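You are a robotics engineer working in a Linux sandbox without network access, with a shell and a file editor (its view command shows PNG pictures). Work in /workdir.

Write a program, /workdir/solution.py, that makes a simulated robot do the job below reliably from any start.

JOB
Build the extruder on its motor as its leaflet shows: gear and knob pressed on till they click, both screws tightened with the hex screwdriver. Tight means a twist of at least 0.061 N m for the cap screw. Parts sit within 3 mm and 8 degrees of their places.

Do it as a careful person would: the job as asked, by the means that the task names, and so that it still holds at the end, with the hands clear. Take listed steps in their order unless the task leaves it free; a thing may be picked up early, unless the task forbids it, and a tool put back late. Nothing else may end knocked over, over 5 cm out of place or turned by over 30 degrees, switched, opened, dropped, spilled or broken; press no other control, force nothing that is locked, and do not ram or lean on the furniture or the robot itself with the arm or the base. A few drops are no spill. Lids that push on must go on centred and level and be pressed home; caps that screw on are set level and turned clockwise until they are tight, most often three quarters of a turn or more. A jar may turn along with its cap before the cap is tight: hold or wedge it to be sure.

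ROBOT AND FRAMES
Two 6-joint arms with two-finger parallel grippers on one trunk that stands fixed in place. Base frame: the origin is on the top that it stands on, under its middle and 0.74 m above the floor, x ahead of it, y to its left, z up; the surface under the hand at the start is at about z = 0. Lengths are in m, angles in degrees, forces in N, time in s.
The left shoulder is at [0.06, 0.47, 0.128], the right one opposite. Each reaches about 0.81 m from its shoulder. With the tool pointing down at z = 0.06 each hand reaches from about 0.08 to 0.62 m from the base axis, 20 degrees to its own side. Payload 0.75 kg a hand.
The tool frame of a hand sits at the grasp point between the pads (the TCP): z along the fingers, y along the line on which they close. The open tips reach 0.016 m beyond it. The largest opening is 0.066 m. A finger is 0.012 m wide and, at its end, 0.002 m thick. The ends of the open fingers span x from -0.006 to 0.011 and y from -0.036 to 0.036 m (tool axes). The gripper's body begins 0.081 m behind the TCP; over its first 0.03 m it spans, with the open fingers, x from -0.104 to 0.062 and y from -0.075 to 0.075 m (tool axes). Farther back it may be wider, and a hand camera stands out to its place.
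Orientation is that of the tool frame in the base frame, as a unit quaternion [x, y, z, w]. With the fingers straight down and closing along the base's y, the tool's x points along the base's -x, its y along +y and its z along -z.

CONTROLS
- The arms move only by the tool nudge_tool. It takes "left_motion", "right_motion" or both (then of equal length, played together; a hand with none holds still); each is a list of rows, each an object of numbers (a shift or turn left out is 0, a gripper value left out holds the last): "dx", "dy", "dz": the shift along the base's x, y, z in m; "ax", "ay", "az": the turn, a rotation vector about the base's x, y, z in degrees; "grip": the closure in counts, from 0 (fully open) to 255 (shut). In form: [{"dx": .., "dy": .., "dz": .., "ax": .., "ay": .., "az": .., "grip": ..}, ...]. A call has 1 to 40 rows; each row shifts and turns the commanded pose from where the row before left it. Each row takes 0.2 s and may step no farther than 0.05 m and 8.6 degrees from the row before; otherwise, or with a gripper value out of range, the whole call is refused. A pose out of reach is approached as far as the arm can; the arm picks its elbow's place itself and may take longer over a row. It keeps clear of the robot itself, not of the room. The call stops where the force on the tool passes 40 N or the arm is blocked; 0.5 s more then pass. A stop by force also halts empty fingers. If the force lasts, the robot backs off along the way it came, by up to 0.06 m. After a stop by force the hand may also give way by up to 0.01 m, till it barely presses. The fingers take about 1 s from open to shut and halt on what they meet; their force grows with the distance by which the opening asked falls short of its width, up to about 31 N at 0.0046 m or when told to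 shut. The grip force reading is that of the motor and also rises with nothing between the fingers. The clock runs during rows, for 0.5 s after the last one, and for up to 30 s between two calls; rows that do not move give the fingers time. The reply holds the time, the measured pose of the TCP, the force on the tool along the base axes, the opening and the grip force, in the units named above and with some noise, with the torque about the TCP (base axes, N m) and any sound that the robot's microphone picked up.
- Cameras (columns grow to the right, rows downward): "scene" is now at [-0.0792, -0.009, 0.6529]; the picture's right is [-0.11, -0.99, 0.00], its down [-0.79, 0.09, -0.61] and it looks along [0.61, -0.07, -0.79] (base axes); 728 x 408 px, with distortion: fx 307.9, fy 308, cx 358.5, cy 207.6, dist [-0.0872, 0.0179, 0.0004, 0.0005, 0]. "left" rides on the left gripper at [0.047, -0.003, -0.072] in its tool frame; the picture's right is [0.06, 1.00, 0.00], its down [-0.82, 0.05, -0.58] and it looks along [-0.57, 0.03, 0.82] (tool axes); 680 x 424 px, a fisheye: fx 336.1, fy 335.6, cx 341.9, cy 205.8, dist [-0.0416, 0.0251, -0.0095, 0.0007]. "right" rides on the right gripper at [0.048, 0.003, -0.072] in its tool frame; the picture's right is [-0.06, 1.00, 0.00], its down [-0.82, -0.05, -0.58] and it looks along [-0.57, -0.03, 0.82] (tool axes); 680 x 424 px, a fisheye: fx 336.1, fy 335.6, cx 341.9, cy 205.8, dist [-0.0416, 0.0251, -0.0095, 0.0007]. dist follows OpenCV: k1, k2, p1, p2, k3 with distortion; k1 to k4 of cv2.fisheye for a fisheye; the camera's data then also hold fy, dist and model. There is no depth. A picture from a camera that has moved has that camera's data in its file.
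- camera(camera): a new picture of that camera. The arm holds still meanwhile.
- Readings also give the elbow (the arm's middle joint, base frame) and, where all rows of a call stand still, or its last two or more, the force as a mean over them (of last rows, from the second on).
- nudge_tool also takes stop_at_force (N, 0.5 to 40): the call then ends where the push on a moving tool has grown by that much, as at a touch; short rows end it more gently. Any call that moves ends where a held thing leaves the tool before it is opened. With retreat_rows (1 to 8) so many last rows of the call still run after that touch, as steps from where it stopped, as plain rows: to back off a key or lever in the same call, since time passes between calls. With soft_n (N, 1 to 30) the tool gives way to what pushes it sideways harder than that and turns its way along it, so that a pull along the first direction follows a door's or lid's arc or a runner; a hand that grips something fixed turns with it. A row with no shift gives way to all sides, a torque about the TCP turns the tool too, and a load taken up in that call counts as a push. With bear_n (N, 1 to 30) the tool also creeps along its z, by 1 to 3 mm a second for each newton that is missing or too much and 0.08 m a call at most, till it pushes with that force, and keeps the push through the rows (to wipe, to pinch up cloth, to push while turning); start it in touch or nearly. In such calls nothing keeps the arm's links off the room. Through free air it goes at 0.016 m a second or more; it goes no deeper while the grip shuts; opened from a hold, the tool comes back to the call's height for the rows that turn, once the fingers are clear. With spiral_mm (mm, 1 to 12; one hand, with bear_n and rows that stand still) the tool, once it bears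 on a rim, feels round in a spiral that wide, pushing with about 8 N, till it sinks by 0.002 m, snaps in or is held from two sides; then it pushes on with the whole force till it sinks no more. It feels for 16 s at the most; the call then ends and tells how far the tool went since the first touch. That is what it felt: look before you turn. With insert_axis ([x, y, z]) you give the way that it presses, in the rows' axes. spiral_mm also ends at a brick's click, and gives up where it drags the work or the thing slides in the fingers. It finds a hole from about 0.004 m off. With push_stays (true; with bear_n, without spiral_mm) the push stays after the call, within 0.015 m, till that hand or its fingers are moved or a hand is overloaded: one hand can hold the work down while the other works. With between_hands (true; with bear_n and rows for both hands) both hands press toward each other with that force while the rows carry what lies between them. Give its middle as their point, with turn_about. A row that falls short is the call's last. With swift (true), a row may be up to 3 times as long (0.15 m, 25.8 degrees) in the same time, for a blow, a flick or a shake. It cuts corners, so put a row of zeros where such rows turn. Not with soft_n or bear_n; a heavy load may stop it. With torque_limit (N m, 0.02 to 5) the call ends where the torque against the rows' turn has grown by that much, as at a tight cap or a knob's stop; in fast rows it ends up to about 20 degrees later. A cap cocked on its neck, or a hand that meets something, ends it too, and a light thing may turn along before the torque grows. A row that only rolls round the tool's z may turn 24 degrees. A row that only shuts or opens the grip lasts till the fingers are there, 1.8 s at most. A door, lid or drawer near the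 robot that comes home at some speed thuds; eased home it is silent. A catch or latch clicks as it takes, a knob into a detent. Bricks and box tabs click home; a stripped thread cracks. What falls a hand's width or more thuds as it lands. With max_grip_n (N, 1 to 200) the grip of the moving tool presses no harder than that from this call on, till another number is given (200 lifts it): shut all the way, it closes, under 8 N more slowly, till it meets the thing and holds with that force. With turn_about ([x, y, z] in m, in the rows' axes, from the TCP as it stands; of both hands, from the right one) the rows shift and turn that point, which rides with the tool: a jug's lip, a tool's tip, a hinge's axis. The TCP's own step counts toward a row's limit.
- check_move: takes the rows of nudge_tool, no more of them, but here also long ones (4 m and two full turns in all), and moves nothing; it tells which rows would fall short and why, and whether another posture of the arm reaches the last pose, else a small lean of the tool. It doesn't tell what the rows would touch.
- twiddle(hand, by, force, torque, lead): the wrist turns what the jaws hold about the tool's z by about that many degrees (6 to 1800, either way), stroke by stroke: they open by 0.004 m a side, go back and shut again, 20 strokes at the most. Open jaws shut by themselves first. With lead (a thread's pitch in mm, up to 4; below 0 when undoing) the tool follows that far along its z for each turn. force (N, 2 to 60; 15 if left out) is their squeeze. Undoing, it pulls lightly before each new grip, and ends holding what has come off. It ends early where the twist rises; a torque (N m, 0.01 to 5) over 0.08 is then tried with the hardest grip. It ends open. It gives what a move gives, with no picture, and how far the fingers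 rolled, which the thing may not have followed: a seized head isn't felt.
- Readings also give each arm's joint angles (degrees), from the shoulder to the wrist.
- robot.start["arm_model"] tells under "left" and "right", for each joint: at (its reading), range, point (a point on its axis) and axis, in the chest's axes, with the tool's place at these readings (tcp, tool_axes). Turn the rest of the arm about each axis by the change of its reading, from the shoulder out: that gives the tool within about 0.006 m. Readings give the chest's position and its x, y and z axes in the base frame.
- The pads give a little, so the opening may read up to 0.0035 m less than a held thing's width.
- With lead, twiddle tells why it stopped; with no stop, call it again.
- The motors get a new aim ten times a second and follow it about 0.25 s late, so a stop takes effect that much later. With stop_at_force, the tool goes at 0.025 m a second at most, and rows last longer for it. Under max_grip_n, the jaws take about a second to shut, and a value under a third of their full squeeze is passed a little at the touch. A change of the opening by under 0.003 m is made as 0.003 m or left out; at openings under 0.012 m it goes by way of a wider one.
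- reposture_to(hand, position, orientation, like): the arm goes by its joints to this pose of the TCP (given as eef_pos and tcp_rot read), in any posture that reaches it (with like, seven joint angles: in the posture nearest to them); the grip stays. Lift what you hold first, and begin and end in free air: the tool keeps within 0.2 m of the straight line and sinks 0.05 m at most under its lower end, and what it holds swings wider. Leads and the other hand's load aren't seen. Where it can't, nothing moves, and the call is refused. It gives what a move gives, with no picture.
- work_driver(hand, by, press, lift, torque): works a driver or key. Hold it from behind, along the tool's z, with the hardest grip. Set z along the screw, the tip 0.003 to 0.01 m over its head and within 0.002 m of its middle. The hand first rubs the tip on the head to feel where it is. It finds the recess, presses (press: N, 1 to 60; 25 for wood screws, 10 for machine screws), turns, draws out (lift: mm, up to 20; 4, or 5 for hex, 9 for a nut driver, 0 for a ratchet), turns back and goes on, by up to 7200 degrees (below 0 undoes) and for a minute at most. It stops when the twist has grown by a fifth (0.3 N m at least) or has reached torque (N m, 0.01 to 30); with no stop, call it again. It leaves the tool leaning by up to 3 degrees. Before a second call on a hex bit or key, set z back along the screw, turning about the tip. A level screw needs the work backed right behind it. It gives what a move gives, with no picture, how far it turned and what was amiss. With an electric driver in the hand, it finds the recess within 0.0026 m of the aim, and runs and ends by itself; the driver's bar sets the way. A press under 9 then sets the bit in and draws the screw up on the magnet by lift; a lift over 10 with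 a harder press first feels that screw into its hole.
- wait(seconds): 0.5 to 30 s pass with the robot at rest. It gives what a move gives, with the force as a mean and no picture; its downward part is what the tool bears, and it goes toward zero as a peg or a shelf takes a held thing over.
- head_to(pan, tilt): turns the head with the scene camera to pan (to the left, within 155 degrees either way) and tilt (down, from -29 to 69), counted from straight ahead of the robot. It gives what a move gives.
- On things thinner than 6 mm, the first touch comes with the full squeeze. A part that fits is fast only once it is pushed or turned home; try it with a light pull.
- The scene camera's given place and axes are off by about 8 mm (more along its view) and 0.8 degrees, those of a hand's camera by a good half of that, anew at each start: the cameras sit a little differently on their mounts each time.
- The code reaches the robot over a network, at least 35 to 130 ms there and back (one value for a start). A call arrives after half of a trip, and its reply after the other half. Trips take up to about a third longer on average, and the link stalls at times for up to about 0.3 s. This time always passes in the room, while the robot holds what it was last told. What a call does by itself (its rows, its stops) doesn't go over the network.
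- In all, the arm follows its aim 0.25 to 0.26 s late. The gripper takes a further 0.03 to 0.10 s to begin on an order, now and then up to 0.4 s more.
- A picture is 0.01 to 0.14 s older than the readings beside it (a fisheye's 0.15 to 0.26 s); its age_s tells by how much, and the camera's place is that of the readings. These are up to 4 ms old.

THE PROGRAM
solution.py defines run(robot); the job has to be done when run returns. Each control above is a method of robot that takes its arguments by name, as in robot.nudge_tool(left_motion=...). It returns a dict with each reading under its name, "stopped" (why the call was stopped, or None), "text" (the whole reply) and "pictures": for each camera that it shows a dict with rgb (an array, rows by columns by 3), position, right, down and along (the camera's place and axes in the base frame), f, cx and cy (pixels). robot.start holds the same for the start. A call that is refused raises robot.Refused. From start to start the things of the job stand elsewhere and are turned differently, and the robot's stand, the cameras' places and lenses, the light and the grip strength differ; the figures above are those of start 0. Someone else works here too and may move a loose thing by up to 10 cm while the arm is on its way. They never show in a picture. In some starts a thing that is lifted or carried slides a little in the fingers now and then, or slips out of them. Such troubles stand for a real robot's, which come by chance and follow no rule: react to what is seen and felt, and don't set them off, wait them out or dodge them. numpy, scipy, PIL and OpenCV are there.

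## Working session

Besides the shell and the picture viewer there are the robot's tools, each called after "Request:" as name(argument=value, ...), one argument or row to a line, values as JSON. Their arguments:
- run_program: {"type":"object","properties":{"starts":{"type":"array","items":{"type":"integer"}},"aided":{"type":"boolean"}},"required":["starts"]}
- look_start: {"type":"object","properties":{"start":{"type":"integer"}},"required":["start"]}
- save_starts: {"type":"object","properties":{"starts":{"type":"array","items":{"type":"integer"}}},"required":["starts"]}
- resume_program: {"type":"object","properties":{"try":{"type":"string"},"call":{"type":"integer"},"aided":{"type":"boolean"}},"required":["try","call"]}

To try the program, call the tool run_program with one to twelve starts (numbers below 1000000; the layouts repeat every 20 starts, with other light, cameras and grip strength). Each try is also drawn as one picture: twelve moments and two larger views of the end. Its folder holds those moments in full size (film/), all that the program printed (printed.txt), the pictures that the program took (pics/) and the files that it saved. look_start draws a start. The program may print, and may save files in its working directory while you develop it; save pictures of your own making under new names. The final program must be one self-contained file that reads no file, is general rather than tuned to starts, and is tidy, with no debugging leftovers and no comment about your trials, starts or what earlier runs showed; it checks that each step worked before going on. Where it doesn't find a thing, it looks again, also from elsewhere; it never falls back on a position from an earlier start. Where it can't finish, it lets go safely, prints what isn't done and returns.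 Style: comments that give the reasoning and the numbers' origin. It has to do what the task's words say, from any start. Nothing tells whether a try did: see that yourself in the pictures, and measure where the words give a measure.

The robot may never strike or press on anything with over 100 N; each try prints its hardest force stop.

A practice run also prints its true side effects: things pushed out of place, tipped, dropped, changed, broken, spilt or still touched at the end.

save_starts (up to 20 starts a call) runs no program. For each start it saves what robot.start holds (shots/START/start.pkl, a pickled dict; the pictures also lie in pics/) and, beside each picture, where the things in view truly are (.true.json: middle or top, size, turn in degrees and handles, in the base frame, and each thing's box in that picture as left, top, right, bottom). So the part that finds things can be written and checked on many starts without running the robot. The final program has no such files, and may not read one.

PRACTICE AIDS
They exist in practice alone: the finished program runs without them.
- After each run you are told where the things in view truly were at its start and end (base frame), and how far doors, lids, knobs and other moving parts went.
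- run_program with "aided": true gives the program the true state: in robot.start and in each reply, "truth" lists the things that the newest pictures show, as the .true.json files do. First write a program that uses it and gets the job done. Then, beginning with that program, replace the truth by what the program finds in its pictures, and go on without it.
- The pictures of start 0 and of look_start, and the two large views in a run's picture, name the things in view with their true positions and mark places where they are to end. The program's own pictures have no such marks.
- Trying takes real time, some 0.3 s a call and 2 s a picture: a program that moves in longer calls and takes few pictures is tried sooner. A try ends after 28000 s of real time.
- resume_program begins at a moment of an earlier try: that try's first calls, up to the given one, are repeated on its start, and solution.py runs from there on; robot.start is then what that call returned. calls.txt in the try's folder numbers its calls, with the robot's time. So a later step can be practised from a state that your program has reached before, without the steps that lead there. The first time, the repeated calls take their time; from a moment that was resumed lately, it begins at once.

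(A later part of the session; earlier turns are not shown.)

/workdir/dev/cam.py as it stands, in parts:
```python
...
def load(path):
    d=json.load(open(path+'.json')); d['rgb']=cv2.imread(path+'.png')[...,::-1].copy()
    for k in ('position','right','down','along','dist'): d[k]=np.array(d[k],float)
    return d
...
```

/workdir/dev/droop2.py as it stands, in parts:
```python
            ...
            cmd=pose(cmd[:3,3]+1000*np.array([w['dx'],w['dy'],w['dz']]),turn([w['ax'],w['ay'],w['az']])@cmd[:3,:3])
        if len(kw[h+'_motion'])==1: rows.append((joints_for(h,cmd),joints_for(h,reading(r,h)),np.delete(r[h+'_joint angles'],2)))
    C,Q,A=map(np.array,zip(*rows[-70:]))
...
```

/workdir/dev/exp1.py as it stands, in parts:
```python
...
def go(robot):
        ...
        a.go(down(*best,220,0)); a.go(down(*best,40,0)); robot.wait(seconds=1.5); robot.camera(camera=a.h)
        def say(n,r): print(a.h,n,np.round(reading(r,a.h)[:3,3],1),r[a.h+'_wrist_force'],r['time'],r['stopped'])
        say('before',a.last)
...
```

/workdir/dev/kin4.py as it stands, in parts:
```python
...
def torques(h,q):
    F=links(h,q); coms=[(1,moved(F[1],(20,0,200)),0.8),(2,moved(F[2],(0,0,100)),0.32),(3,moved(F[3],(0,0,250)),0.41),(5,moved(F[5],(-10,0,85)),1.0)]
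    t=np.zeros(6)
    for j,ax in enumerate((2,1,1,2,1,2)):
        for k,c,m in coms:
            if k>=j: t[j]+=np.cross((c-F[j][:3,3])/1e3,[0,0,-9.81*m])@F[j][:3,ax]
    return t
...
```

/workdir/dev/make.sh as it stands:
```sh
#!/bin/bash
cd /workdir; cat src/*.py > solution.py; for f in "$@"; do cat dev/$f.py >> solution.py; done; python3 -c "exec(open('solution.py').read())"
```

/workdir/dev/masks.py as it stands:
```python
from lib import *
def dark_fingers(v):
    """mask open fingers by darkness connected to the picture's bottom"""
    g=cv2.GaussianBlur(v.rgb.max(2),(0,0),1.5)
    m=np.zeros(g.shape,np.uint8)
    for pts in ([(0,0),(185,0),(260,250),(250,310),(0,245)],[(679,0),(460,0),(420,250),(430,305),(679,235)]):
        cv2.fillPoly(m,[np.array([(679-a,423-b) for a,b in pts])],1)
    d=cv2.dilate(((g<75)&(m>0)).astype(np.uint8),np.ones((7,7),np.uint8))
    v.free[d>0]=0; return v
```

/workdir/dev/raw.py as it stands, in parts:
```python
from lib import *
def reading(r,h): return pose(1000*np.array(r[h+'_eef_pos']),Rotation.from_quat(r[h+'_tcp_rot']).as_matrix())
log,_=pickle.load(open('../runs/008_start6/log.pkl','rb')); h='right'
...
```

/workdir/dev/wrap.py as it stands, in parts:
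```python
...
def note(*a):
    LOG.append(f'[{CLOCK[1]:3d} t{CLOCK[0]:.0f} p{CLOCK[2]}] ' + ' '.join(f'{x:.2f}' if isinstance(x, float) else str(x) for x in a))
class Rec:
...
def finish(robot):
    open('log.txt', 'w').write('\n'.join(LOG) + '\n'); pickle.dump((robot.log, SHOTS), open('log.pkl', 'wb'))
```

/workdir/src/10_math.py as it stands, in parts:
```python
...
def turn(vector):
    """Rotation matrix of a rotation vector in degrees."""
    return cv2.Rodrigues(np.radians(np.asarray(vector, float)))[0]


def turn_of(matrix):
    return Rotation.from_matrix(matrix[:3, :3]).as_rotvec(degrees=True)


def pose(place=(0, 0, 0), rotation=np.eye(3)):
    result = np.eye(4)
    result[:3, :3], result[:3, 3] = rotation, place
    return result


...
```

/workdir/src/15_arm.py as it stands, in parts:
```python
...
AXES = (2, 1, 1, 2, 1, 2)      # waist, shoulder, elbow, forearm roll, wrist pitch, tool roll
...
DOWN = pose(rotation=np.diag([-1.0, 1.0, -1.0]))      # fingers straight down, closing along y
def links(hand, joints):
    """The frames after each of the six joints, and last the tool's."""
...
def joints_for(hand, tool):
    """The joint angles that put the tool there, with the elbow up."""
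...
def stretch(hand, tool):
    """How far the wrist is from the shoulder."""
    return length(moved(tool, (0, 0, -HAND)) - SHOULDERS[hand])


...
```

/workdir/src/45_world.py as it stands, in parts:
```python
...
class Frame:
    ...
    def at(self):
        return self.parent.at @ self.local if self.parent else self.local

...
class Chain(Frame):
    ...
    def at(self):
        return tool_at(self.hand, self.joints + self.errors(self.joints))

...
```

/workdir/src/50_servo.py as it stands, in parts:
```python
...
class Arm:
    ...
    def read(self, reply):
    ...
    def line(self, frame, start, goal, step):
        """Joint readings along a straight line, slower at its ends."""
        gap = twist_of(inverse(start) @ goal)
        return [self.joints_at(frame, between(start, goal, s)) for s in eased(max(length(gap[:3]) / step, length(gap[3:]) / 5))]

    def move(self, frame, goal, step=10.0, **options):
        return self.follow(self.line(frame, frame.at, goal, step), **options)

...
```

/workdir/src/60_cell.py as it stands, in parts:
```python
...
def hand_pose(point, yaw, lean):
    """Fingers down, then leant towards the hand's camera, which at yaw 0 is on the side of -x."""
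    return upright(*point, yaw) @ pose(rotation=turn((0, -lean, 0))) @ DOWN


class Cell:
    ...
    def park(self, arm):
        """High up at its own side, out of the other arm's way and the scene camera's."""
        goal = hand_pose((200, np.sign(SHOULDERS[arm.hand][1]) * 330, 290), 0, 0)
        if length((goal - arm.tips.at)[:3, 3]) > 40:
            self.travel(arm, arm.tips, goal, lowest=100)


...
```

Request:
run_program(
  starts=[0],
  aided=true,
)

```text
start 0: the program ran to its end; ended at 219 s after 246 calls; force stops 0; side effects: none; picture: runs/009_start0/film.png
truly, at the start (base frame, m): extruder body middle [0.194, 0.198, 0.011], turned 122.0 degrees; pivot bush middle [0.176, -0.125, 0.008], turned -98.0 degrees; tension lever middle [0.178, -0.06, 0.007], turned 172.0 degrees; idler bearing middle [0.347, -0.175, 0.004], turned 35.0 degrees; extruder cover middle [0.258, 0.056, 0.007], turned -93.0 degrees; pressure spring middle [0.293, -0.184, 0.005], turned 12.0 degrees; cap screw middle [0.345, -0.25, 0.022], turned 90.0 degrees; cap screw middle [0.345, -0.284, 0.022], turned 90.0 degrees; drive gear middle [0.194, 0.001, 0.007], turned -158.0 degrees; feed knob middle [0.307, -0.401, 0.007], turned 174.0 degrees; hex screwdriver middle [0.343, -0.331, 0.076], turned -90.0 degrees; extruder leaflet middle [0.508, 0.002, 0.133], turned -94.0 degrees; spent cartridge middle [0.292, 0.286, 0.028], turned -78.0 degrees; spring rest middle [0.245, -0.32, 0.003], turned -90.0 degrees; fan hood middle [0.39, 0.38, 0.02], turned -96.0 degrees; new cartridge middle [0.261, 0.383, 0.028], turned -155.0 degrees
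truly, at the end (base frame, m): extruder body middle [0.194, 0.198, 0.011], turned 122.0 degrees; pivot bush middle [0.176, -0.125, 0.008], turned -98.0 degrees; tension lever middle [0.178, -0.06, 0.007], turned 172.0 degrees; idler bearing middle [0.347, -0.175, 0.004], turned 35.0 degrees; extruder cover middle [0.258, 0.056, 0.007], turned -93.0 degrees; pressure spring middle [0.293, -0.184, 0.005], turned 12.0 degrees; cap screw middle [0.345, -0.25, 0.022], turned 90.0 degrees; cap screw middle [0.345, -0.284, 0.022], turned 90.0 degrees; drive gear middle [0.194, 0.001, 0.007], turned -158.0 degrees; feed knob middle [0.307, -0.401, 0.007], turned 174.0 degrees; extruder leaflet middle [0.508, 0.002, 0.133], turned -94.0 degrees; hex screwdriver middle [0.343, -0.331, 0.076], turned -90.0 degrees; spring rest middle [0.245, -0.32, 0.003], turned -90.0 degrees; new cartridge middle [0.261, 0.383, 0.028], turned -155.0 degrees; spent cartridge middle [0.292, 0.286, 0.028], turned -78.0 degrees; fan hood middle [0.39, 0.38, 0.02], turned -96.0 degrees
```

```bash
cd /workdir/dev; cat > raw2.py <<'E'
from lib import *
def reading(r,h): return pose(1000*np.array(r[h+'_eef_pos']),Rotation.from_quat(r[h+'_tcp_rot']).as_matrix())
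log,_=pickle.load(open(f'../runs/{sys.argv[1]}/log.pkl','rb')); h='right'
st=pickle.load(open(f'../shots/{int(sys.argv[1].split("start")[1])%20}/start.pkl','rb')); cmd=reading(st,h); R=[]
for i,(n,kw,r) in enumerate(log):
    for w in kw.get(h+'_motion',[]):
        g=lambda k:w.get(k,0)
        cmd=pose(cmd[:3,3]+1000*np.array([g('dx'),g('dy'),g('dz')]),turn([g('ax'),g('ay'),g('az')])@cmd[:3,:3])
    if 'tag' in kw: T=reading(r,h); R.append((kw['tag'],joints_for(h,cmd),np.delete(r[h+'_joint angles'],2),cmd[:3,3],T[:3,3],r[h+'_wrist_force']))
W=1300; H=110; im=np.full((H*9+20,W,3),255,np.uint8); sx=W/len(R)
for k in range(9):
    a=np.array([r[1][k] if k<6 else r[3][k-6] for r in R]); b=np.array([r[2][k] if k<6 else r[4][k-6] for r in R]); m=np.median(b); s=(25 if k<6 else 6)
    d=b-a; m=np.median(d)
    for y in (-1,0,1): cv2.line(im,(0,int(20+H*k+55-y*40)),(W,int(20+H*k+55-y*40)),(220,220,220))
    sc=40 if k<6 else 10
    cv2.polylines(im,[np.int32(np.c_[np.arange(len(R))*sx,20+H*k+55-sc*(d-m)])],False,(200,0,0))
    cv2.polylines(im,[np.int32(np.c_[np.arange(len(R))*sx,20+H*k+55-sc/4*(a-a[0])])],False,(0,160,0))
    cv2.putText(im,('J%d'%k if k<6 else 'xyz'[k-6])+' q-c',(2,20+H*k+10),0,.4,0)
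for i,r in enumerate(R):
    if i==0 or r[0]!=R[i-1][0]: cv2.line(im,(int(i*sx),0),(int(i*sx),9999),(0,0,255)); cv2.putText(im,r[0],(int(i*sx)+2,12),0,.4,0)
cv2.imwrite('a.png',im)
E
python3 raw2.py 009_start0
```

```text
(no output)
```

View /workdir/dev/a.png

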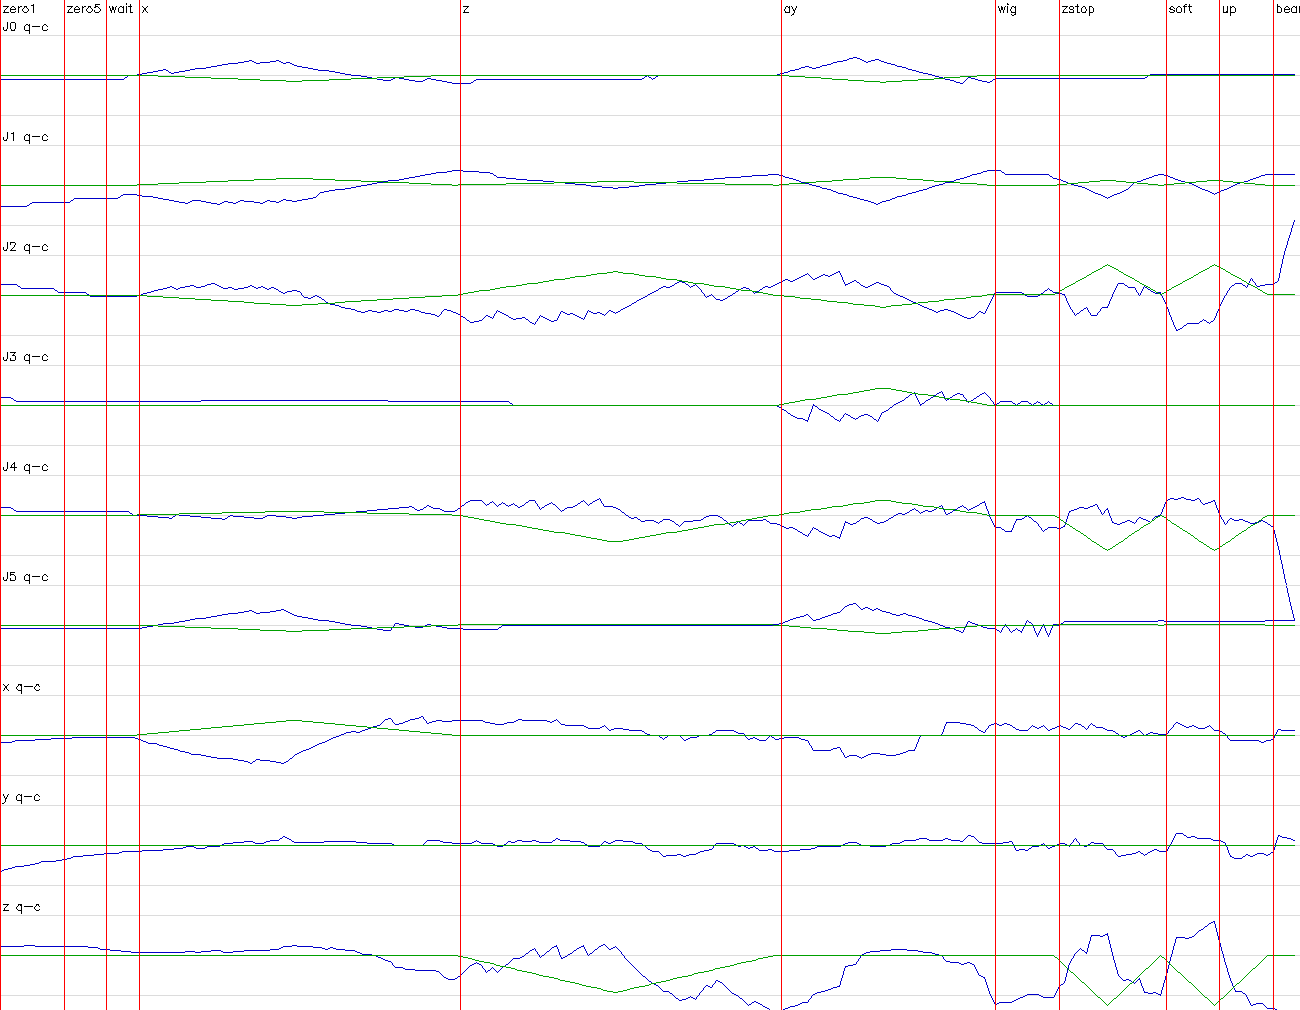

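```bash
cd /workdir/dev; cat >> raw2.py <<'E'
if len(sys.argv)>2:
  for tag in sys.argv[2:]:
    idx=[i for i,r in enumerate(R) if r[0]==tag][:40]
    print(tag,'dc',R[idx[1]][1]-R[idx[0]][1])
    for k in range(6): print(' J%d'%k,' '.join('%2d'%round(10*(R[i][2][k]-R[i-1][2][k])) for i in idx))
    for k in range(3): print('  %s'%'xyz'[k],' '.join('%2d'%round(10*(R[i][4][k]-R[i-1][4][k])) for i in idx))
E
python3 raw2.py 009_start0 x z ay wig
```

```text
x dc [-0.02  0.02 -0.03 -0.    0.01 -0.02]
 J0  0  0  0  0  0  0 -1  0  0  0  0  0  0  0  0  0  0  0  0  0  0  0 -1  0  0  0  0 -1  0 -1  0  0  0  0  0  0  0  0  0  0
 J1  0  0  0  0  0  0  0  0  0  0  1  0  0  0  0  0  1  0  0  1  0  0  0  0  1  0  0  1  0  0  0  0  0  0  1  0  0  0  0  0
 J2  0  0  0  0  0  0  0 -1  0  0  0 -1  0  0  0 -1 -1  0 -1  0  0  0 -1  0 -1  0 -1 -1  0  0  0 -1  0  1  0 -1  0  0  0  0
 J3  0  0  0  0  0  0  0  0  0  0  0  0  0  0  0  0  0  0  0  0  0  0  0  0  0  0  0  0  0  0  0  0  0  0  0  0  0  0  0  0
 J4  0  0  0  0  0  0  0  1  0  0  0  0  0  0  0  0  0  1  0  0  0  0  0  0  1  0  0  0  0  0  0  0  0  0  0  0  0  0  0  0
 J5  0  0  0  0  0  0  0  0  0  0  0  0  0  0  0  0  0  0  0  0  0  0 -1  0  0  0  0  0 -1 -1  0  0  0  0  0  0  0  0  0  0
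  x  0  0  0  1  0  1  0  1  0  1  0  2  1  1  1  1  2  2  1  1  1  0  6  1  2  1  1  1  5  7  1  0  0  1  0  0  1  0  0  0
  y  0  1  0  0  0  1  0  1  0  1  0 -1  0  1  0  1  2  1  1  0  1  0 -2  0  2  1  0  4 -2 -4  0  0  0  0  0  1  0  0  0  0
  z  0  0 -1  0  0  1  0  0  0  1  0 -1  1  0  1  0 -2  0  1  0  1  0  0  0  0  1  0  2  1  1 -1  0 -1 -1  0 -1  1 -1  0 -1
z dc [ 0.    0.01  0.08 -0.   -0.09  0.  ]
 J0  0  0  0  1  0  0  0  0  0  0  0  0  0  0  0  0  0  0  0  0  0  0  0  0  0  0  0  0  0  0  0  0  0  0  0  1 -1  1  0  0
 J1  0  0  0  0  0  0  0 -1  0  0  0  0  0  0  0  0  0  0  0  0  0  0  0  0  0  0  0  0  0  0  0  0  0  0  0  0  0  0  0  0
 J2  0  0  0  1  1  2  0  3  0  0  0  1  1  0  0  3  0  0  1  3  0  1  0  0  3  0  1  0  2  0  0  0  0  0  0  0  0  0  0 -1
 J3  0  0  0  0  0  0  0  0  0  0 -1  0  0  0  0  0  0  0  0  0  0  0  0  0  0  0  0  0  0  0  0  0  0  0  0  0  0  0  0  0
 J4  0  0  0 -1 -1 -2  0 -2  0 -2  0 -2  0  0 -1 -3  0  0 -2 -2  0 -1  0  0 -2  0  0 -3 -1 -1  0  0  0  1  0  1  1  0  2  1
 J5  0  0  0  0  0  0  0  0  1  0  0  0  0  0  0  0  0  0  0  0  0  0  0  0  0  0  0  0  0  0  0  0  0  0  0  0  0  0  0  0
  x  0  0 -1  1  0 -2 -1 -1  0  2  0  3 -1  0  0 -1  0 -1  3 -5 -1  0 -1  0 -2  0  0  3 -5  2  0 -1 -1 -1  0 -3 -2  0 -3  4
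  y  0  0  0  3 -3 -1  0 -2  0  5 -1  2 -1  0  1 -2  0  0  4 -2  0 -1  0 -1 -4  0  0  5 -2  3  0 -1  0 -2 -1 -4 -4  1 -5  1
  z -1  0  0 -2 -8 -12 -1 -9  0 -1 -1 -4 -2 -1 -2 -14 -1 -1 -1 -18 -2 -2 -1 -2 -15 -2  0 -2 -10 -2 -1 -1 -1  0  0  0  1  1  1  4
ay dc [-0.04  0.04 -0.06  0.09  0.07 -0.04]
 J0  0  0  0  0  0  0 -1  0  0  0  0  0  0  0  0 -1 -1  0  0 -1  0  0  0  0  0  0  0  0  0  0  0  0  0  0  0  2  0  0  0  0
 J1  0  0  0  0  0  0  0  0  0  0  0  0  0  0  0  0  0  0  0  1  0  0  0  0  0  0  0  0  0  0  0  0  0  0  0  0  0  0  0  0
 J2  0  0 -1  0  0  0 -2  0  0 -1  0  0 -4  0  0 -2 -1  0  0 -1  0 -1  0  0  0  0  0  0  0  0  1  1  0  0  0  0  1  2  0  3
 J3  0  0  0  0  1  0  5  0  0  0  0  0  3  0  0  2  1  0  0  3  0  0  0  0  0  0 -4  0  0  0  0 -3  0  0 -1 -3  0  0  0 -2
 J4  0  0  1  0  0  0  3  0  0  0  1  0  5  0  1  2  1  0  0  1  0  0  0 -1  0  0 -2  0 -1  0  0 -3  0  0  0 -2  0  0  0 -4
 J5  0  0  0  0  0  0 -2  0  0  0  0  0  1  0  0 -2  0 -1  0 -1  0  0  0  1  0  0  0  0  0  0  0  0  0  0  0  3  0  0  0  0
  x  1  1  0  0 -2 -2 -10  0  1  0  2  1 -10  1  1 -3  2  3  0 -1 -2  1  1  2  1  0 15  0  0  0  0 14  0  0 -1 -1 -1 -6 -1  6
  y  1  0  1  0  1  0  1  1  0  1 -1  0  4  1  0 -3  0 -1  0 -1  2  1  0  4  0  0  1  0 -1  0  0  1 -1  0 -1  6 -1 -6 -2  1
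  z  2  2  2  1  2  0  9  2  1  2  2  1 20  1  1  9  3  1  0  1  0  1  0  0 -1  0 -1 -1 -1 -1 -1 -6 -1 -1 -1  1 -1 -11 -2 -16
wig dc [ 0.  0.  0. -0.  0.  0.]
 J0  1  0  0  0  0  0  0  0  0  0  0  0
 J1  0  0 -1  0  0  0  0  0  0  0  0 -1
 J2  3  0  0  0  0  0 -1  0  0  1  1 -1
 J3 -2  1  0  0 -1  1  0 -1  1 -1  1 -1
 J4 -3  0 -1  0  3  0  1 -1 -1 -2  1  0
 J5  0 -1  2 -2  1 -1  3 -1 -3  3 -3  3
  x  3 -3  3 -3 -3 -2  0  5 -2  2 -5  3
  y -1  1  1  1 -9  1 -1  3  1  2 -4  1
  z -11  1  0  1  3  1  4  0  0 -4  0  1
```

```bash
cd /workdir/dev; cat > raw3.py <<'E'
from lib import *
def reading(r,h): return pose(1000*np.array(r[h+'_eef_pos']),Rotation.from_quat(r[h+'_tcp_rot']).as_matrix())
log,_=pickle.load(open(f'../runs/{sys.argv[1]}/log.pkl','rb')); h='right'
st=pickle.load(open(f'../shots/{int(sys.argv[1].split("start")[1])%20}/start.pkl','rb')); cmd=reading(st,h); R=[]
for i,(n,kw,r) in enumerate(log):
    for w in kw.get(h+'_motion',[]):
        g=lambda k:w.get(k,0)
        cmd=pose(cmd[:3,3]+1000*np.array([g('dx'),g('dy'),g('dz')]),turn([g('ax'),g('ay'),g('az')])@cmd[:3,:3])
    if 'tag' in kw:
        T=reading(r,h); q=joints_for(h,T); F=links(h,q); f=np.array(r[h+'_wrist_force']); m=np.array(r[h+'_moment'])
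        tau=[-(np.cross((T-F[j])[:3,3]/1000,f)+m)@F[j][:3,AXES[j]] for j in range(6)]
        R.append((kw['tag'],joints_for(h,cmd),q,np.array(tau)))
W=1300; H=140; im=np.full((H*6+20,W,3),255,np.uint8); sx=W/len(R)
for k in range(6):
    d=np.array([r[1][k]-r[2][k] for r in R]); t=np.array([r[3][k] for r in R]); ok=slice(0,len(R)-5)
    a=np.polyfit(d[ok],t[ok],1); print(k,a,np.std((t-np.polyval(a,d))[ok]),np.std(t[:26]))
    for v,c in ((d-np.median(d),(200,0,0)),((t-a[1])/a[0]-np.median(d),(0,0,220))):
        cv2.polylines(im,[np.int32(np.c_[np.arange(len(R))*sx,20+H*k+70-90*v])],False,c)
for i,r in enumerate(R):
    if i==0 or r[0]!=R[i-1][0]: cv2.line(im,(int(i*sx),0),(int(i*sx),9999),(0,200,0)); cv2.putText(im,r[0],(int(i*sx)+2,12),0,.4,0)
cv2.imwrite('a.png',im)
E
python3 raw3.py 009_start0
```

```text
0 [0.46 0.02] 0.21724370909378926 0.18763787621830508
1 [-0.22  0.  ] 0.5040406001104617 0.30686586349450806
2 [2.3 1.9] 0.6846865554141905 0.4090760985602096
3 [0.05 0.01] 0.10215795187844062 0.08858266103375491
4 [-1.03  0.12] 0.5471963442800295 0.27299872127505964
5 [ 0.03 -0.  ] 0.02127784349021573 0.02442110516559175
```

View /workdir/dev/a.png

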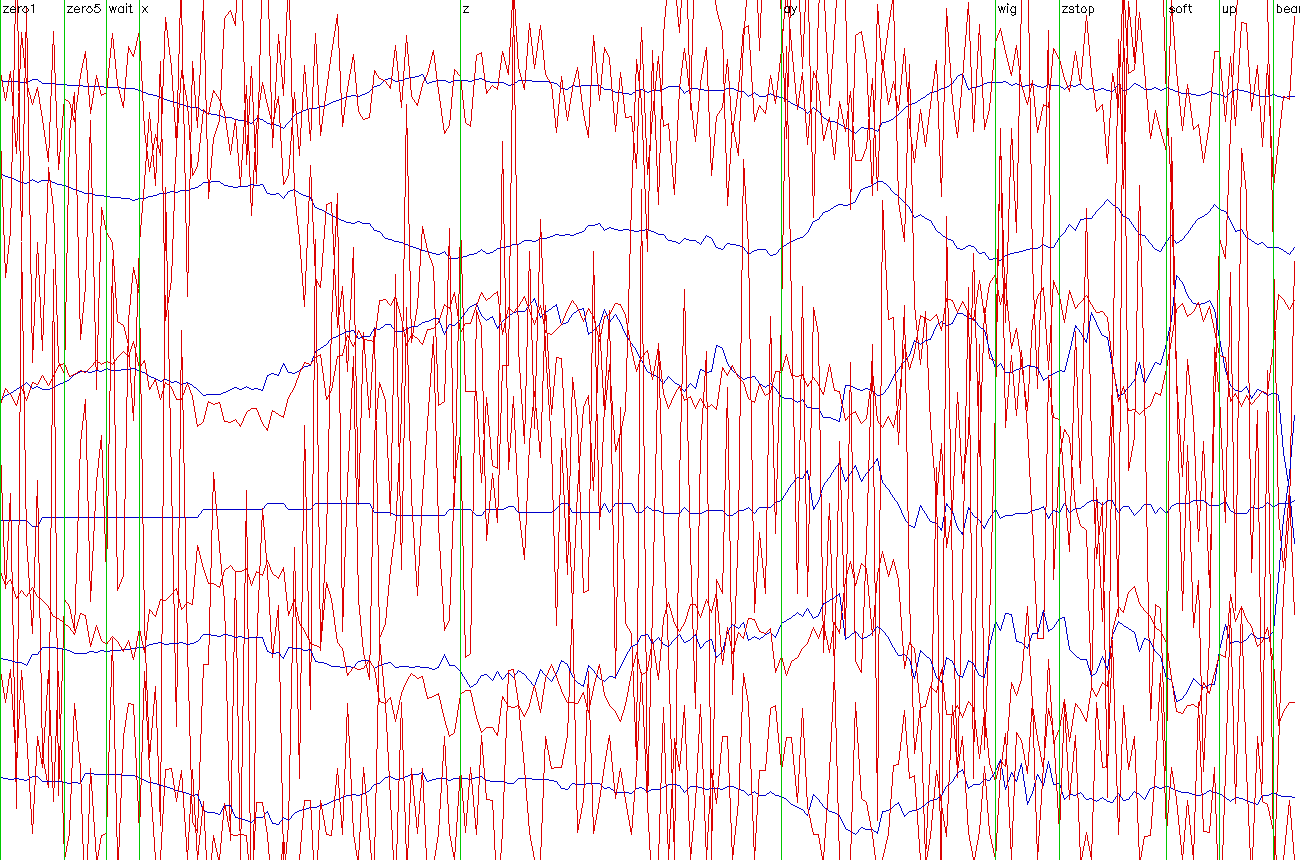

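```bash
cd /workdir; cat > dev/exp4.py <<'E'

def run(robot):
    robot = Rec(robot)
    try: go(robot)
    finally: finish(robot)
def go(robot):
    cell = Cell(robot); arm = cell.arms[0]; cell.park(cell.arms[1])
    def N(rows, **kw):
        arm.read(robot.nudge_tool(right_motion=rows, **kw)); return arm.tips.at[:3, 3]
    def R(d): return dict(dx=float(d[0]) / 1000, dy=float(d[1]) / 1000, dz=float(d[2]) / 1000)
    rng = np.random.default_rng(0)
    far = robot.start['right_eef_pos'][2] > 0 and abs(robot.start['truth'][0]['centre'][0] - 0.194) > 0.002
    p = np.array((366, -50, 125) if far else (300, -130, 125))
    arm.move(arm.tips, hand_pose(p, 0, 0)); az = np.degrees(np.arctan2(p[1] + 470, p[0] - 60)); B = turn((0, 0, az))
    def show(tag, E):
        E = np.array(E) @ B
        note(tag, 'sd', E.std(0)); 
        for k in range(3): note('    ', 'rtz'[k], ' '.join('%3d' % round(10 * e) for e in E[:, k]))
    for n in (20, 5, 2):
        E = []
        for i in range(8):
            N([R((0, 0, 5))] * 2); E.append(N([R((0, 0, -10 / n))] * n) - p)
        show(f'repeat {n} rows', E)
    for gain, dz, rows, wig in ((0.7, -0.5, 1, 0), (0.7, -0.5, 3, 0), (0.5, -1.5, 2, 0), (0.7, -0.5, 1, 1), (0.7, -0.25, 1, 0)):
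        N([R((0, 0, 5))] * 5); a = N([R((0, 0, -2))] * 5); g = a + [*rng.normal(size=2) * 1.2, 0]; E = []
        count = int(min(15 / -dz, 30))
        for i in range(count):
            e = g - a; d = np.r_[gain * e[:2], dz] / rows
            a = N(([{'az': 1.0}, {'az': -1.0}] if wig else []) + [R(d)] * rows); g[2] += dz; E.append(a - g)
        show(f'loop gain {gain} dz {dz} rows {rows} wig {wig}', E)
        N([R((0, 0, (-15 - count * dz) / 3))] * 3)
    for gain in (0.5, 1.0):
        E = []
        for k in range(4):
            g = a + [*rng.normal(size=2) * 0.8, 0]
            for i in range(9):
                a = N([R(np.r_[gain * (g - a)[:2], 0])]); E.append(a - g)
        show(f'level gain {gain}', E)
E
dev/make.sh wrap exp4
```

```text
(no output)
```

Request:
run_program(
  starts=[0,2],
  aided=true,
)

```text
start 0: the program ran to its end; ended at 302 s after 267 calls; force stops 0; side effects: none; picture: runs/010_start0/film.png
truly, at the start (base frame, m): extruder body middle [0.194, 0.198, 0.011], turned 122.0 degrees; pivot bush middle [0.176, -0.125, 0.008], turned -98.0 degrees; tension lever middle [0.178, -0.06, 0.007], turned 172.0 degrees; idler bearing middle [0.347, -0.175, 0.004], turned 35.0 degrees; extruder cover middle [0.258, 0.056, 0.007], turned -93.0 degrees; pressure spring middle [0.293, -0.184, 0.005], turned 12.0 degrees; cap screw middle [0.345, -0.25, 0.022], turned 90.0 degrees; cap screw middle [0.345, -0.284, 0.022], turned 90.0 degrees; drive gear middle [0.194, 0.001, 0.007], turned -158.0 degrees; feed knob middle [0.307, -0.401, 0.007], turned 174.0 degrees; hex screwdriver middle [0.343, -0.331, 0.076], turned -90.0 degrees; extruder leaflet middle [0.508, 0.002, 0.133], turned -94.0 degrees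; spent cartridge middle [0.292, 0.286, 0.028], turned -78.0 degrees; spring rest middle [0.245, -0.32, 0.003], turned -90.0 degrees; fan hood middle [0.39, 0.38, 0.02], turned -96.0 degrees; new cartridge middle [0.261, 0.383, 0.028], turned -155.0 degrees
truly, at the end (base frame, m): extruder body middle [0.194, 0.198, 0.011], turned 122.0 degrees; pivot bush middle [0.176, -0.125, 0.008], turned -98.0 degrees; tension lever middle [0.178, -0.06, 0.007], turned 172.0 degrees; idler bearing middle [0.347, -0.175, 0.004], turned 35.0 degrees; extruder cover middle [0.258, 0.056, 0.007], turned -93.0 degrees; pressure spring middle [0.293, -0.184, 0.005], turned 12.0 degrees; cap screw middle [0.345, -0.25, 0.022], turned 90.0 degrees; cap screw middle [0.345, -0.284, 0.022], turned 90.0 degrees; drive gear middle [0.194, 0.001, 0.007], turned -158.0 degrees; feed knob middle [0.307, -0.401, 0.007], turned 174.0 degrees; hex screwdriver middle [0.343, -0.331, 0.076], turned -90.0 degrees; spring rest middle [0.245, -0.32, 0.003], turned -90.0 degrees; extruder leaflet middle [0.508, 0.002, 0.133], turned -94.0 degrees; new cartridge middle [0.261, 0.383, 0.028], turned -155.0 degrees; spent cartridge middle [0.292, 0.286, 0.028], turned -78.0 degrees; fan hood middle [0.39, 0.38, 0.02], turned -96.0 degrees

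start 2: the program ran to its end; ended at 292 s after 267 calls; force stops 0; side effects: none; picture: runs/010_start2/film.png
truly, at the start (base frame, m): extruder body middle [0.206, 0.043, 0.011], turned 143.0 degrees; pivot bush middle [0.407, 0.047, 0.008], turned 16.0 degrees; tension lever middle [0.184, -0.112, 0.007], turned -13.0 degrees; idler bearing middle [0.398, -0.13, 0.004], turned -71.0 degrees; extruder cover middle [0.358, 0.253, 0.007], turned 175.0 degrees; pressure spring middle [0.45, -0.005, 0.005], turned 74.0 degrees; cap screw middle [0.395, -0.2, 0.022], turned 90.0 degrees; cap screw middle [0.395, -0.234, 0.022], turned 90.0 degrees; drive gear middle [0.343, 0.081, 0.007], turned 169.0 degrees; feed knob middle [0.42, -0.058, 0.007], turned 17.0 degrees; hex screwdriver middle [0.393, -0.281, 0.076], turned -90.0 degrees; spring rest middle [0.295, -0.27, 0.003], turned -90.0 degrees; spent cartridge middle [0.342, 0.336, 0.028], turned -78.0 degrees; extruder leaflet middle [0.609, 0.034, 0.133], turned -86.0 degrees; new cartridge middle [0.311, 0.433, 0.028], turned -155.0 degrees; fan hood middle [0.44, 0.43, 0.02], turned -96.0 degrees
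truly, at the end (base frame, m): extruder body middle [0.206, 0.043, 0.011], turned 143.0 degrees; pivot bush middle [0.407, 0.047, 0.008], turned 16.0 degrees; tension lever middle [0.184, -0.112, 0.007], turned -13.0 degrees; idler bearing middle [0.398, -0.13, 0.004], turned -71.0 degrees; extruder cover middle [0.358, 0.253, 0.007], turned 175.0 degrees; pressure spring middle [0.45, -0.005, 0.005], turned 74.0 degrees; cap screw middle [0.395, -0.2, 0.022], turned 90.0 degrees; cap screw middle [0.395, -0.234, 0.022], turned 90.0 degrees; drive gear middle [0.343, 0.081, 0.007], turned 169.0 degrees; feed knob middle [0.42, -0.058, 0.007], turned 17.0 degrees; hex screwdriver middle [0.393, -0.281, 0.076], turned -90.0 degrees; extruder leaflet middle [0.609, 0.034, 0.133], turned -86.0 degrees; spring rest middle [0.295, -0.27, 0.003], turned -90.0 degrees; spent cartridge middle [0.342, 0.336, 0.028], turned -78.0 degrees; new cartridge middle [0.311, 0.433, 0.028], turned -155.0 degrees; fan hood middle [0.44, 0.43, 0.02], turned -96.0 degrees
```

```bash
cd /workdir; cat runs/010_start0/log.txt runs/010_start2/log.txt | cut -d']' -f2- | cut -c1-170
```

```text
 repeat 20 rows sd [0.28 0.31 0.36]
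      r -43 -39 -43 -37 -37 -39 -35 -38
      t   6   5   8  10  13  13  12  13
      z -48 -52 -56 -52 -53 -61 -56 -56
 repeat 5 rows sd [0.4  0.16 0.66]
      r -38 -36 -43 -28 -39 -35 -39 -34
      t  12  14  14  12  15  11  15  15
      z -59 -56 -68 -50 -70 -65 -67 -57
 repeat 2 rows sd [0.43 0.06 0.58]
      r -48 -43 -36 -36 -39 -43 -42 -35
      t  15  14  14  14  14  14  16  14
      z -75 -71 -61 -59 -71 -72 -66 -60
 loop gain 0.7 dz -0.5 rows 1 wig 0 sd [0.35 0.44 1.26]
      r   0   0   1   1   0  -1  -5  -6   1   3   1   6   3  -6  -6  -4  -3  -3  -3   3   7   7   6   0   0  -2  -1  -1   0  -2
      t   2   5   5   5   4   3   2   2  -7  -7  -7  -7  -8  -7  -7  -4   3   3   3   3   2   3   2   2   2   2   2   2   4   4
      z   0   1   5   9   1   5   7  12  16  20  25  28  21  18  22  18  22  26  30  34  34  38  41  35  36  37  32  36  34  38
 loop gain 0.7 dz -0.5 rows 3 wig 0 sd [0.42 0.41 0.66]
      r  -6  -3  -3   4  10  -1  -4  -3  -2   3   3   0  -2  -2  -1   0  -2  -3  -3  -3  -2   5   8  12   5  -1  -2   2   1  -2
      t   5   4   4   2  -1  -3  -5  -5  -6  -6  -7  -4  -4  -3  -2   5   4   4   4   4   4   4   5   1   4   3   2   1  -4  -5
      z   4   9  14  14  21   7   5  10  14  17  20  15  18  21  17  20  11  14  18  22  26  29  32  30  20  14  17  20  23  16
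 loop gain 0.5 dz -1.5 rows 2 wig 0 sd [0.53 0.68 1.53]
      r  -2 -11  -4   1  -4   1   0   6   4 -11
      t  -9 -12 -12 -10   2   2   3   4   5   1
      z  -1  -8   3  14  11  19  27  39  40  25
 loop gain 0.7 dz -0.5 rows 1 wig 1 sd [0.68 0.26 0.78]
      r -17 -18 -11   0   5  13   7   8   0   0  -1   1  -7  -6  -2  -6   2   1   7   6  -2  -3  -4  -3   0  -1   5   6   5  -4
      t   5   3   3   2   0  -2   4  -1  -1  -1   1   0  -2  -3  -4  -6  -6  -2  -2  -3   0   0   0   1   2  -1   1   3   1   3
      z  -2   3  -6   7   0   6  11   9   0   2  -6  -2  -3   1   5   9  15   6  10  -2 -17 -13  -8  -4   1   5   9  10  14  15
 loop gain 0.7 dz -0.25 rows 1 wig 0 sd [0.43 0.4  1.65]
      r   8  -2  -2  -3  -3  -2  -2  -2  -2  -2  -1   1   2   2   4   5  -4  -6  -6  -5  -3  -3  -2  -1  -1   1   2  12  12   0
      t   1   3   4   4   4   3   3   3  -7  -7  -6  -7  -7  -7  -4  -3   1   2   2   2   2   2   3   2   2   2   3   1   1   5
      z -15 -22 -18 -16 -13 -10  -7  -5  -2   1   3   6   9  12  12  15   4   7   9  13  15  18  21  24  27  30  33  36  38  23
 level gain 0.5 sd [0.49 0.47 2.15]
      r   0   3   1   1   1   0  -1  -1  -1  12   9   9   7   5   4  -6  -7  -7  10  10   3   1  -2  -4  -6  -6  -6   5   5   3   3   3   3   2   1   0
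      t  -9  -9  -8  -5  -5  -4  -4  -4   2 -14  -5  -4   5   7   7   7   6   6  -4  -4  -1  -1  -1  -1  -3  -3  -1  -2  -2  -2  -2  -1  -1   1   1   2
      z -48 -50 -51 -53 -54 -55 -55 -56 -56  -1  -3  -4  -7  -8  -9 -21 -22 -22   0   0  -8  -9 -13 -13 -15 -15 -15   1   1   1   1   1   2   2   2   3
 level gain 1.0 sd [0.64 0.38 0.65]
      r  -9  -9  -8  -7  11  12  11  -7  -9  -8  -8   1   4   5   6   6   6   5   1   0  -1  -2  -5  -6  -5  -5  -4  -3   5   6   7   7   7   6  -1  -2
      t  -2  -2   1   1   2   2   2   2   3  -8  -8  -1   2   2   4   4   4   4  -6  -7  -6  -3  -1   2   1   1   1   5   4   4   5   5   2   3  -4  -4
      z   0   1   2   3  21  22  22   3   1   0   1   7  11  12  10  10  11  10   0   0  -1  -1   2   2   2   3   3   2  11  12  13  13  13  12   5   5
 repeat 20 rows sd [0.26 0.26 0.64]
      r   4   4   4   2   4  11   8   4
      t  13  17  20  19  17  20  20  23
      z -33 -40 -44 -47 -54 -41 -45 -53
 repeat 5 rows sd [0.18 0.14 0.46]
      r   3   6   5   5   7   1   4   6
      t  22  23  22  23  21  22  25  24
      z -54 -58 -57 -59 -51 -67 -54 -53
 repeat 2 rows sd [0.29 0.08 0.8 ]
      r   5   7  10   9  10   8   1  10
      t  23  23  23  23  23  24  24  25
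      z -52 -49 -44 -53 -46 -61 -70 -50
 loop gain 0.7 dz -0.5 rows 1 wig 0 sd [0.36 0.13 1.25]
      r   0   0   2   1   0   0   0  -1  -4  -4  -4  -3  -1  -1  -1  11   3   2   1  -4  -4   0   0   3   2   2   2   1  -8  -8
      t   2   2   1   4   3  -1  -1  -1  -1  -1  -1  -1  -1  -1  -1   0   0   1   1   0  -1   0   0   0   0   0   0  -1   0   0
      z   3   6  -7 -10  -7 -15 -12  -8 -17 -13  -9  -4   0   4   9  12 -14 -13  -9 -30 -25 -21 -16 -11  -8  -4 -19 -15 -45 -40
 loop gain 0.7 dz -0.5 rows 3 wig 0 sd [0.36 0.39 1.78]
      r  -6  -4  -5  -2   3  -1  -2   7   6   3  -2  -3   2  -2  -2   5   3  -3  -1   3   2  -1  -2  -3  -4  -3  -3   4   5   5
      t   5   4   3   2  -1  -1  -2  -2  -1  -2  -5  -5  -5  -2  -4  -3  -3  -2   8   8   8   5   5   2  -1  -2  -2  -3  -1   0
      z   3  -3  -3  -4  -2  -4  -2  -3  -1 -14 -38 -35 -32 -34 -36 -32 -30 -47 -42 -38 -35 -42 -50 -47 -50 -46 -42 -38 -36 -39
 loop gain 0.5 dz -1.5 rows 2 wig 0 sd [0.46 0.46 0.85]
      r   1   0  -9   2   5  -2  -5  -4   6   3
      t  -7  -8  -8  -8   1   1   2   2   3   0
      z  -1  -2 -16  -9  -8 -21 -29 -16  -3 -11
 loop gain 0.7 dz -0.5 rows 1 wig 1 sd [0.8  0.66 2.25]
      r -19 -11  -2  14   7  -5  -5  -7   1  11  -8  -3  -4  -3   0  13   9   3   3  -2  -7  -9  -8  -7  -1   6  15   8   0  -6
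      t   5   8   2  -1   1  -4  -5  -7  -9  -5   0   3   6   8   3   7   8   5   1 -11  -5  -5  -5  -5  -5   9  12  16   7  -6
      z  -7  -4  -1 -16 -26 -60 -56 -54 -46 -30 -23 -42 -35 -35 -24 -23 -28 -53 -49 -51 -75 -71 -65 -57 -43  -8   0 -19 -52 -85
 loop gain 0.7 dz -0.25 rows 1 wig 0 sd [0.46 0.33 2.56]
      r  10   0   0  -2  -2  -3  -2   2   2   2   1  -7 -10 -13   0   2   6   7   7   5   0  -1   0   0   0   0   0  -1   4   3
      t   2   1   1   1   1  -4  -4  -5  -5  -5  -5  -5  -2   1   3   5   3   3   3   4   3   4   3   3  -2  -2  -2  -2  -2  -3
      z -21 -44 -44 -41 -38 -35 -31 -25 -21 -19 -28 -40 -35 -27  -2   2  23  26  23  20   7   8  11  13  16  18  21  23  26  27
 level gain 0.5 sd [0.65 0.42 3.41]
      r  -3  -3  -4  -5  -5  -5  -5  -4  -4  15  16  15  15   0  -2  -2  -4  -4  10   5   2  -1  -5  -5  -5  -6  -4   5   6   6   6   6   2   2   0   0
      t  -5  -5  -4  -5  -4  -4  -4  -3  -3  -9   0   6   5   6   6   6   6   6  -5  -4  -3  -4  -5  -4  -4  -5  -6  -2  -1   2   2   2   2   2   2   2
      z -83 -84 -84 -84 -84 -84 -84 -80 -78   0  -5  -6  -8 -34 -37 -36 -45 -44   0  -6 -16 -21 -19 -18 -17 -15 -17   2   5   7   8  10   2   3   4   5
 level gain 1.0 sd [0.34 0.42 1.34]
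      r  -9  -9  -3  -1   0   1   2   3   4  -7   3   4   6   6   3   0  -1  -1   1   0  -1  -1  -2  -2  -1  -1   0  -4   1   1   1   3   3   3   1   1
      t  -3  -2  -1  -1  -1   1   1   0   1  -7   5   5   5   5   5   4   2   0  -6  -7  -6  -6  -6  -6   6   6   7   5   6   0   0  -1  -1  -1  -2  -2
      z   1   2  22  24  26  28  30  32  33   6  32  34  35  35  27  25  25  25   0   0   0  -3  -4  -4  -1  -1   0   0  17  19  19  20  20  20   8   7
```

```bash
cd /workdir/dev; cat > droop3.py <<'E'
from kin4 import *
from kin0 import reading
for run in ('007_start2','007_start4','007_start6'):
    st,log=pickle.load(open(f'../runs/{run}/log.pkl','rb'))
    for h in ('left','right'):
        c0=reading(st,h); cmd=np.eye(4); rows=[]; last=joints_for(h,c0)
        for i,(n,kw,r) in enumerate(log):
            if n!='nudge_tool' or h+'_motion' not in kw: continue
            if 'stop_at_force' in kw: break
            for w in kw[h+'_motion']:
                prev=cmd; cmd=pose(cmd[:3,3]+1000*np.array([w['dx'],w['dy'],w['dz']]),turn([w['ax'],w['ay'],w['az']])@cmd[:3,:3])
            if log[i+1][0]=='wait': r=log[i+1][2]
            q=joints_for(h,reading(r,h))
            A=lambda c:pose(c[:3,3]+c0[:3,3],c[:3,:3]@c0[:3,:3])
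            d=joints_for(h,A(cmd))-joints_for(h,A(prev))
            if len(kw[h+'_motion'])>1 and stretch(h,A(cmd))<590: rows.append((A(cmd),q,torques(h,q),np.sign(d)*(np.abs(d)>.3)))
        def res(x,rows=rows):
            return np.array([joints_for(h,pose(c[:3,3]+x[:3],c[:3,:3]@turn(x[3:6])))-q-x[6:12]*t-x[12:18]*s for c,q,t,s in rows])
        r=least_squares(lambda x:np.r_[res(x).ravel(),x*np.r_[[.01]*6,[.1]*12]],np.zeros(18),loss='soft_l1',f_scale=.3); x=r.x
        print(run,h,len(rows),'shift',x[:3],'turn',x[3:6],'to DOWN',turn_of(c0[:3,:3].T@DOWN[:3,:3]),'grav',x[7:11],'slack',x[12:],'sd',res(x).std(0))
E
python3 droop3.py
```

```text
007_start2 left 13 shift [-1.15  1.09  8.49] turn [ 0.82 -0.51  0.14] to DOWN [ 0.69 -0.57 -0.23] grav [-0.15 -0.06 -0.28  0.36] slack [0.   0.63 0.18 0.2  0.08 0.22] sd [0.16 0.34 0.14 0.12 0.14 0.14]
007_start2 right 32 shift [-0.7  -0.63  6.85] turn [-1.03 -0.72  0.05] to DOWN [-0.69 -0.46  0.23] grav [-0.12 -0.12 -0.47 -0.91] slack [0.11 0.63 0.54 0.22 0.18 0.23] sd [0.13 0.28 0.26 0.16 0.24 0.2 ]
007_start4 left 12 shift [-3.58 -0.77  6.2 ] turn [ 0.7  -0.49  0.24] to DOWN [ 0.57 -0.46 -0.23] grav [-0.14 -0.03 -0.61 -0.37] slack [0.04 0.65 0.32 0.24 0.06 0.22] sd [0.18 0.41 0.55 0.13 0.35 0.16]
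007_start4 right 32 shift [-0.8  -0.63  5.97] turn [-0.93 -0.74  0.08] to DOWN [-0.69 -0.46  0.34] grav [-0.14 -0.14 -0.46  0.43] slack [0.11 0.7  0.51 0.18 0.25 0.05] sd [0.21 0.33 0.37 0.12 0.31 0.23]
007_start6 left 14 shift [-0.55  1.35  3.55] turn [ 0.45 -0.79 -0.04] to DOWN [ 0.34 -0.46 -0.11] grav [-0.14 -0.12 -0.5   0.23] slack [0.08 0.64 0.43 0.18 0.21 0.23] sd [0.12 0.36 0.24 0.13 0.2  0.22]
007_start6 right 31 shift [-1.1  -1.69  7.6 ] turn [-1.13 -0.61  0.01] to DOWN [-0.8  -0.46  0.34] grav [-0.09 -0.15 -0.06 -0.65] slack [0.13 0.66 0.53 0.24 0.3  0.37] sd [0.18 0.32 0.38 0.14 0.25 0.2 ]
```

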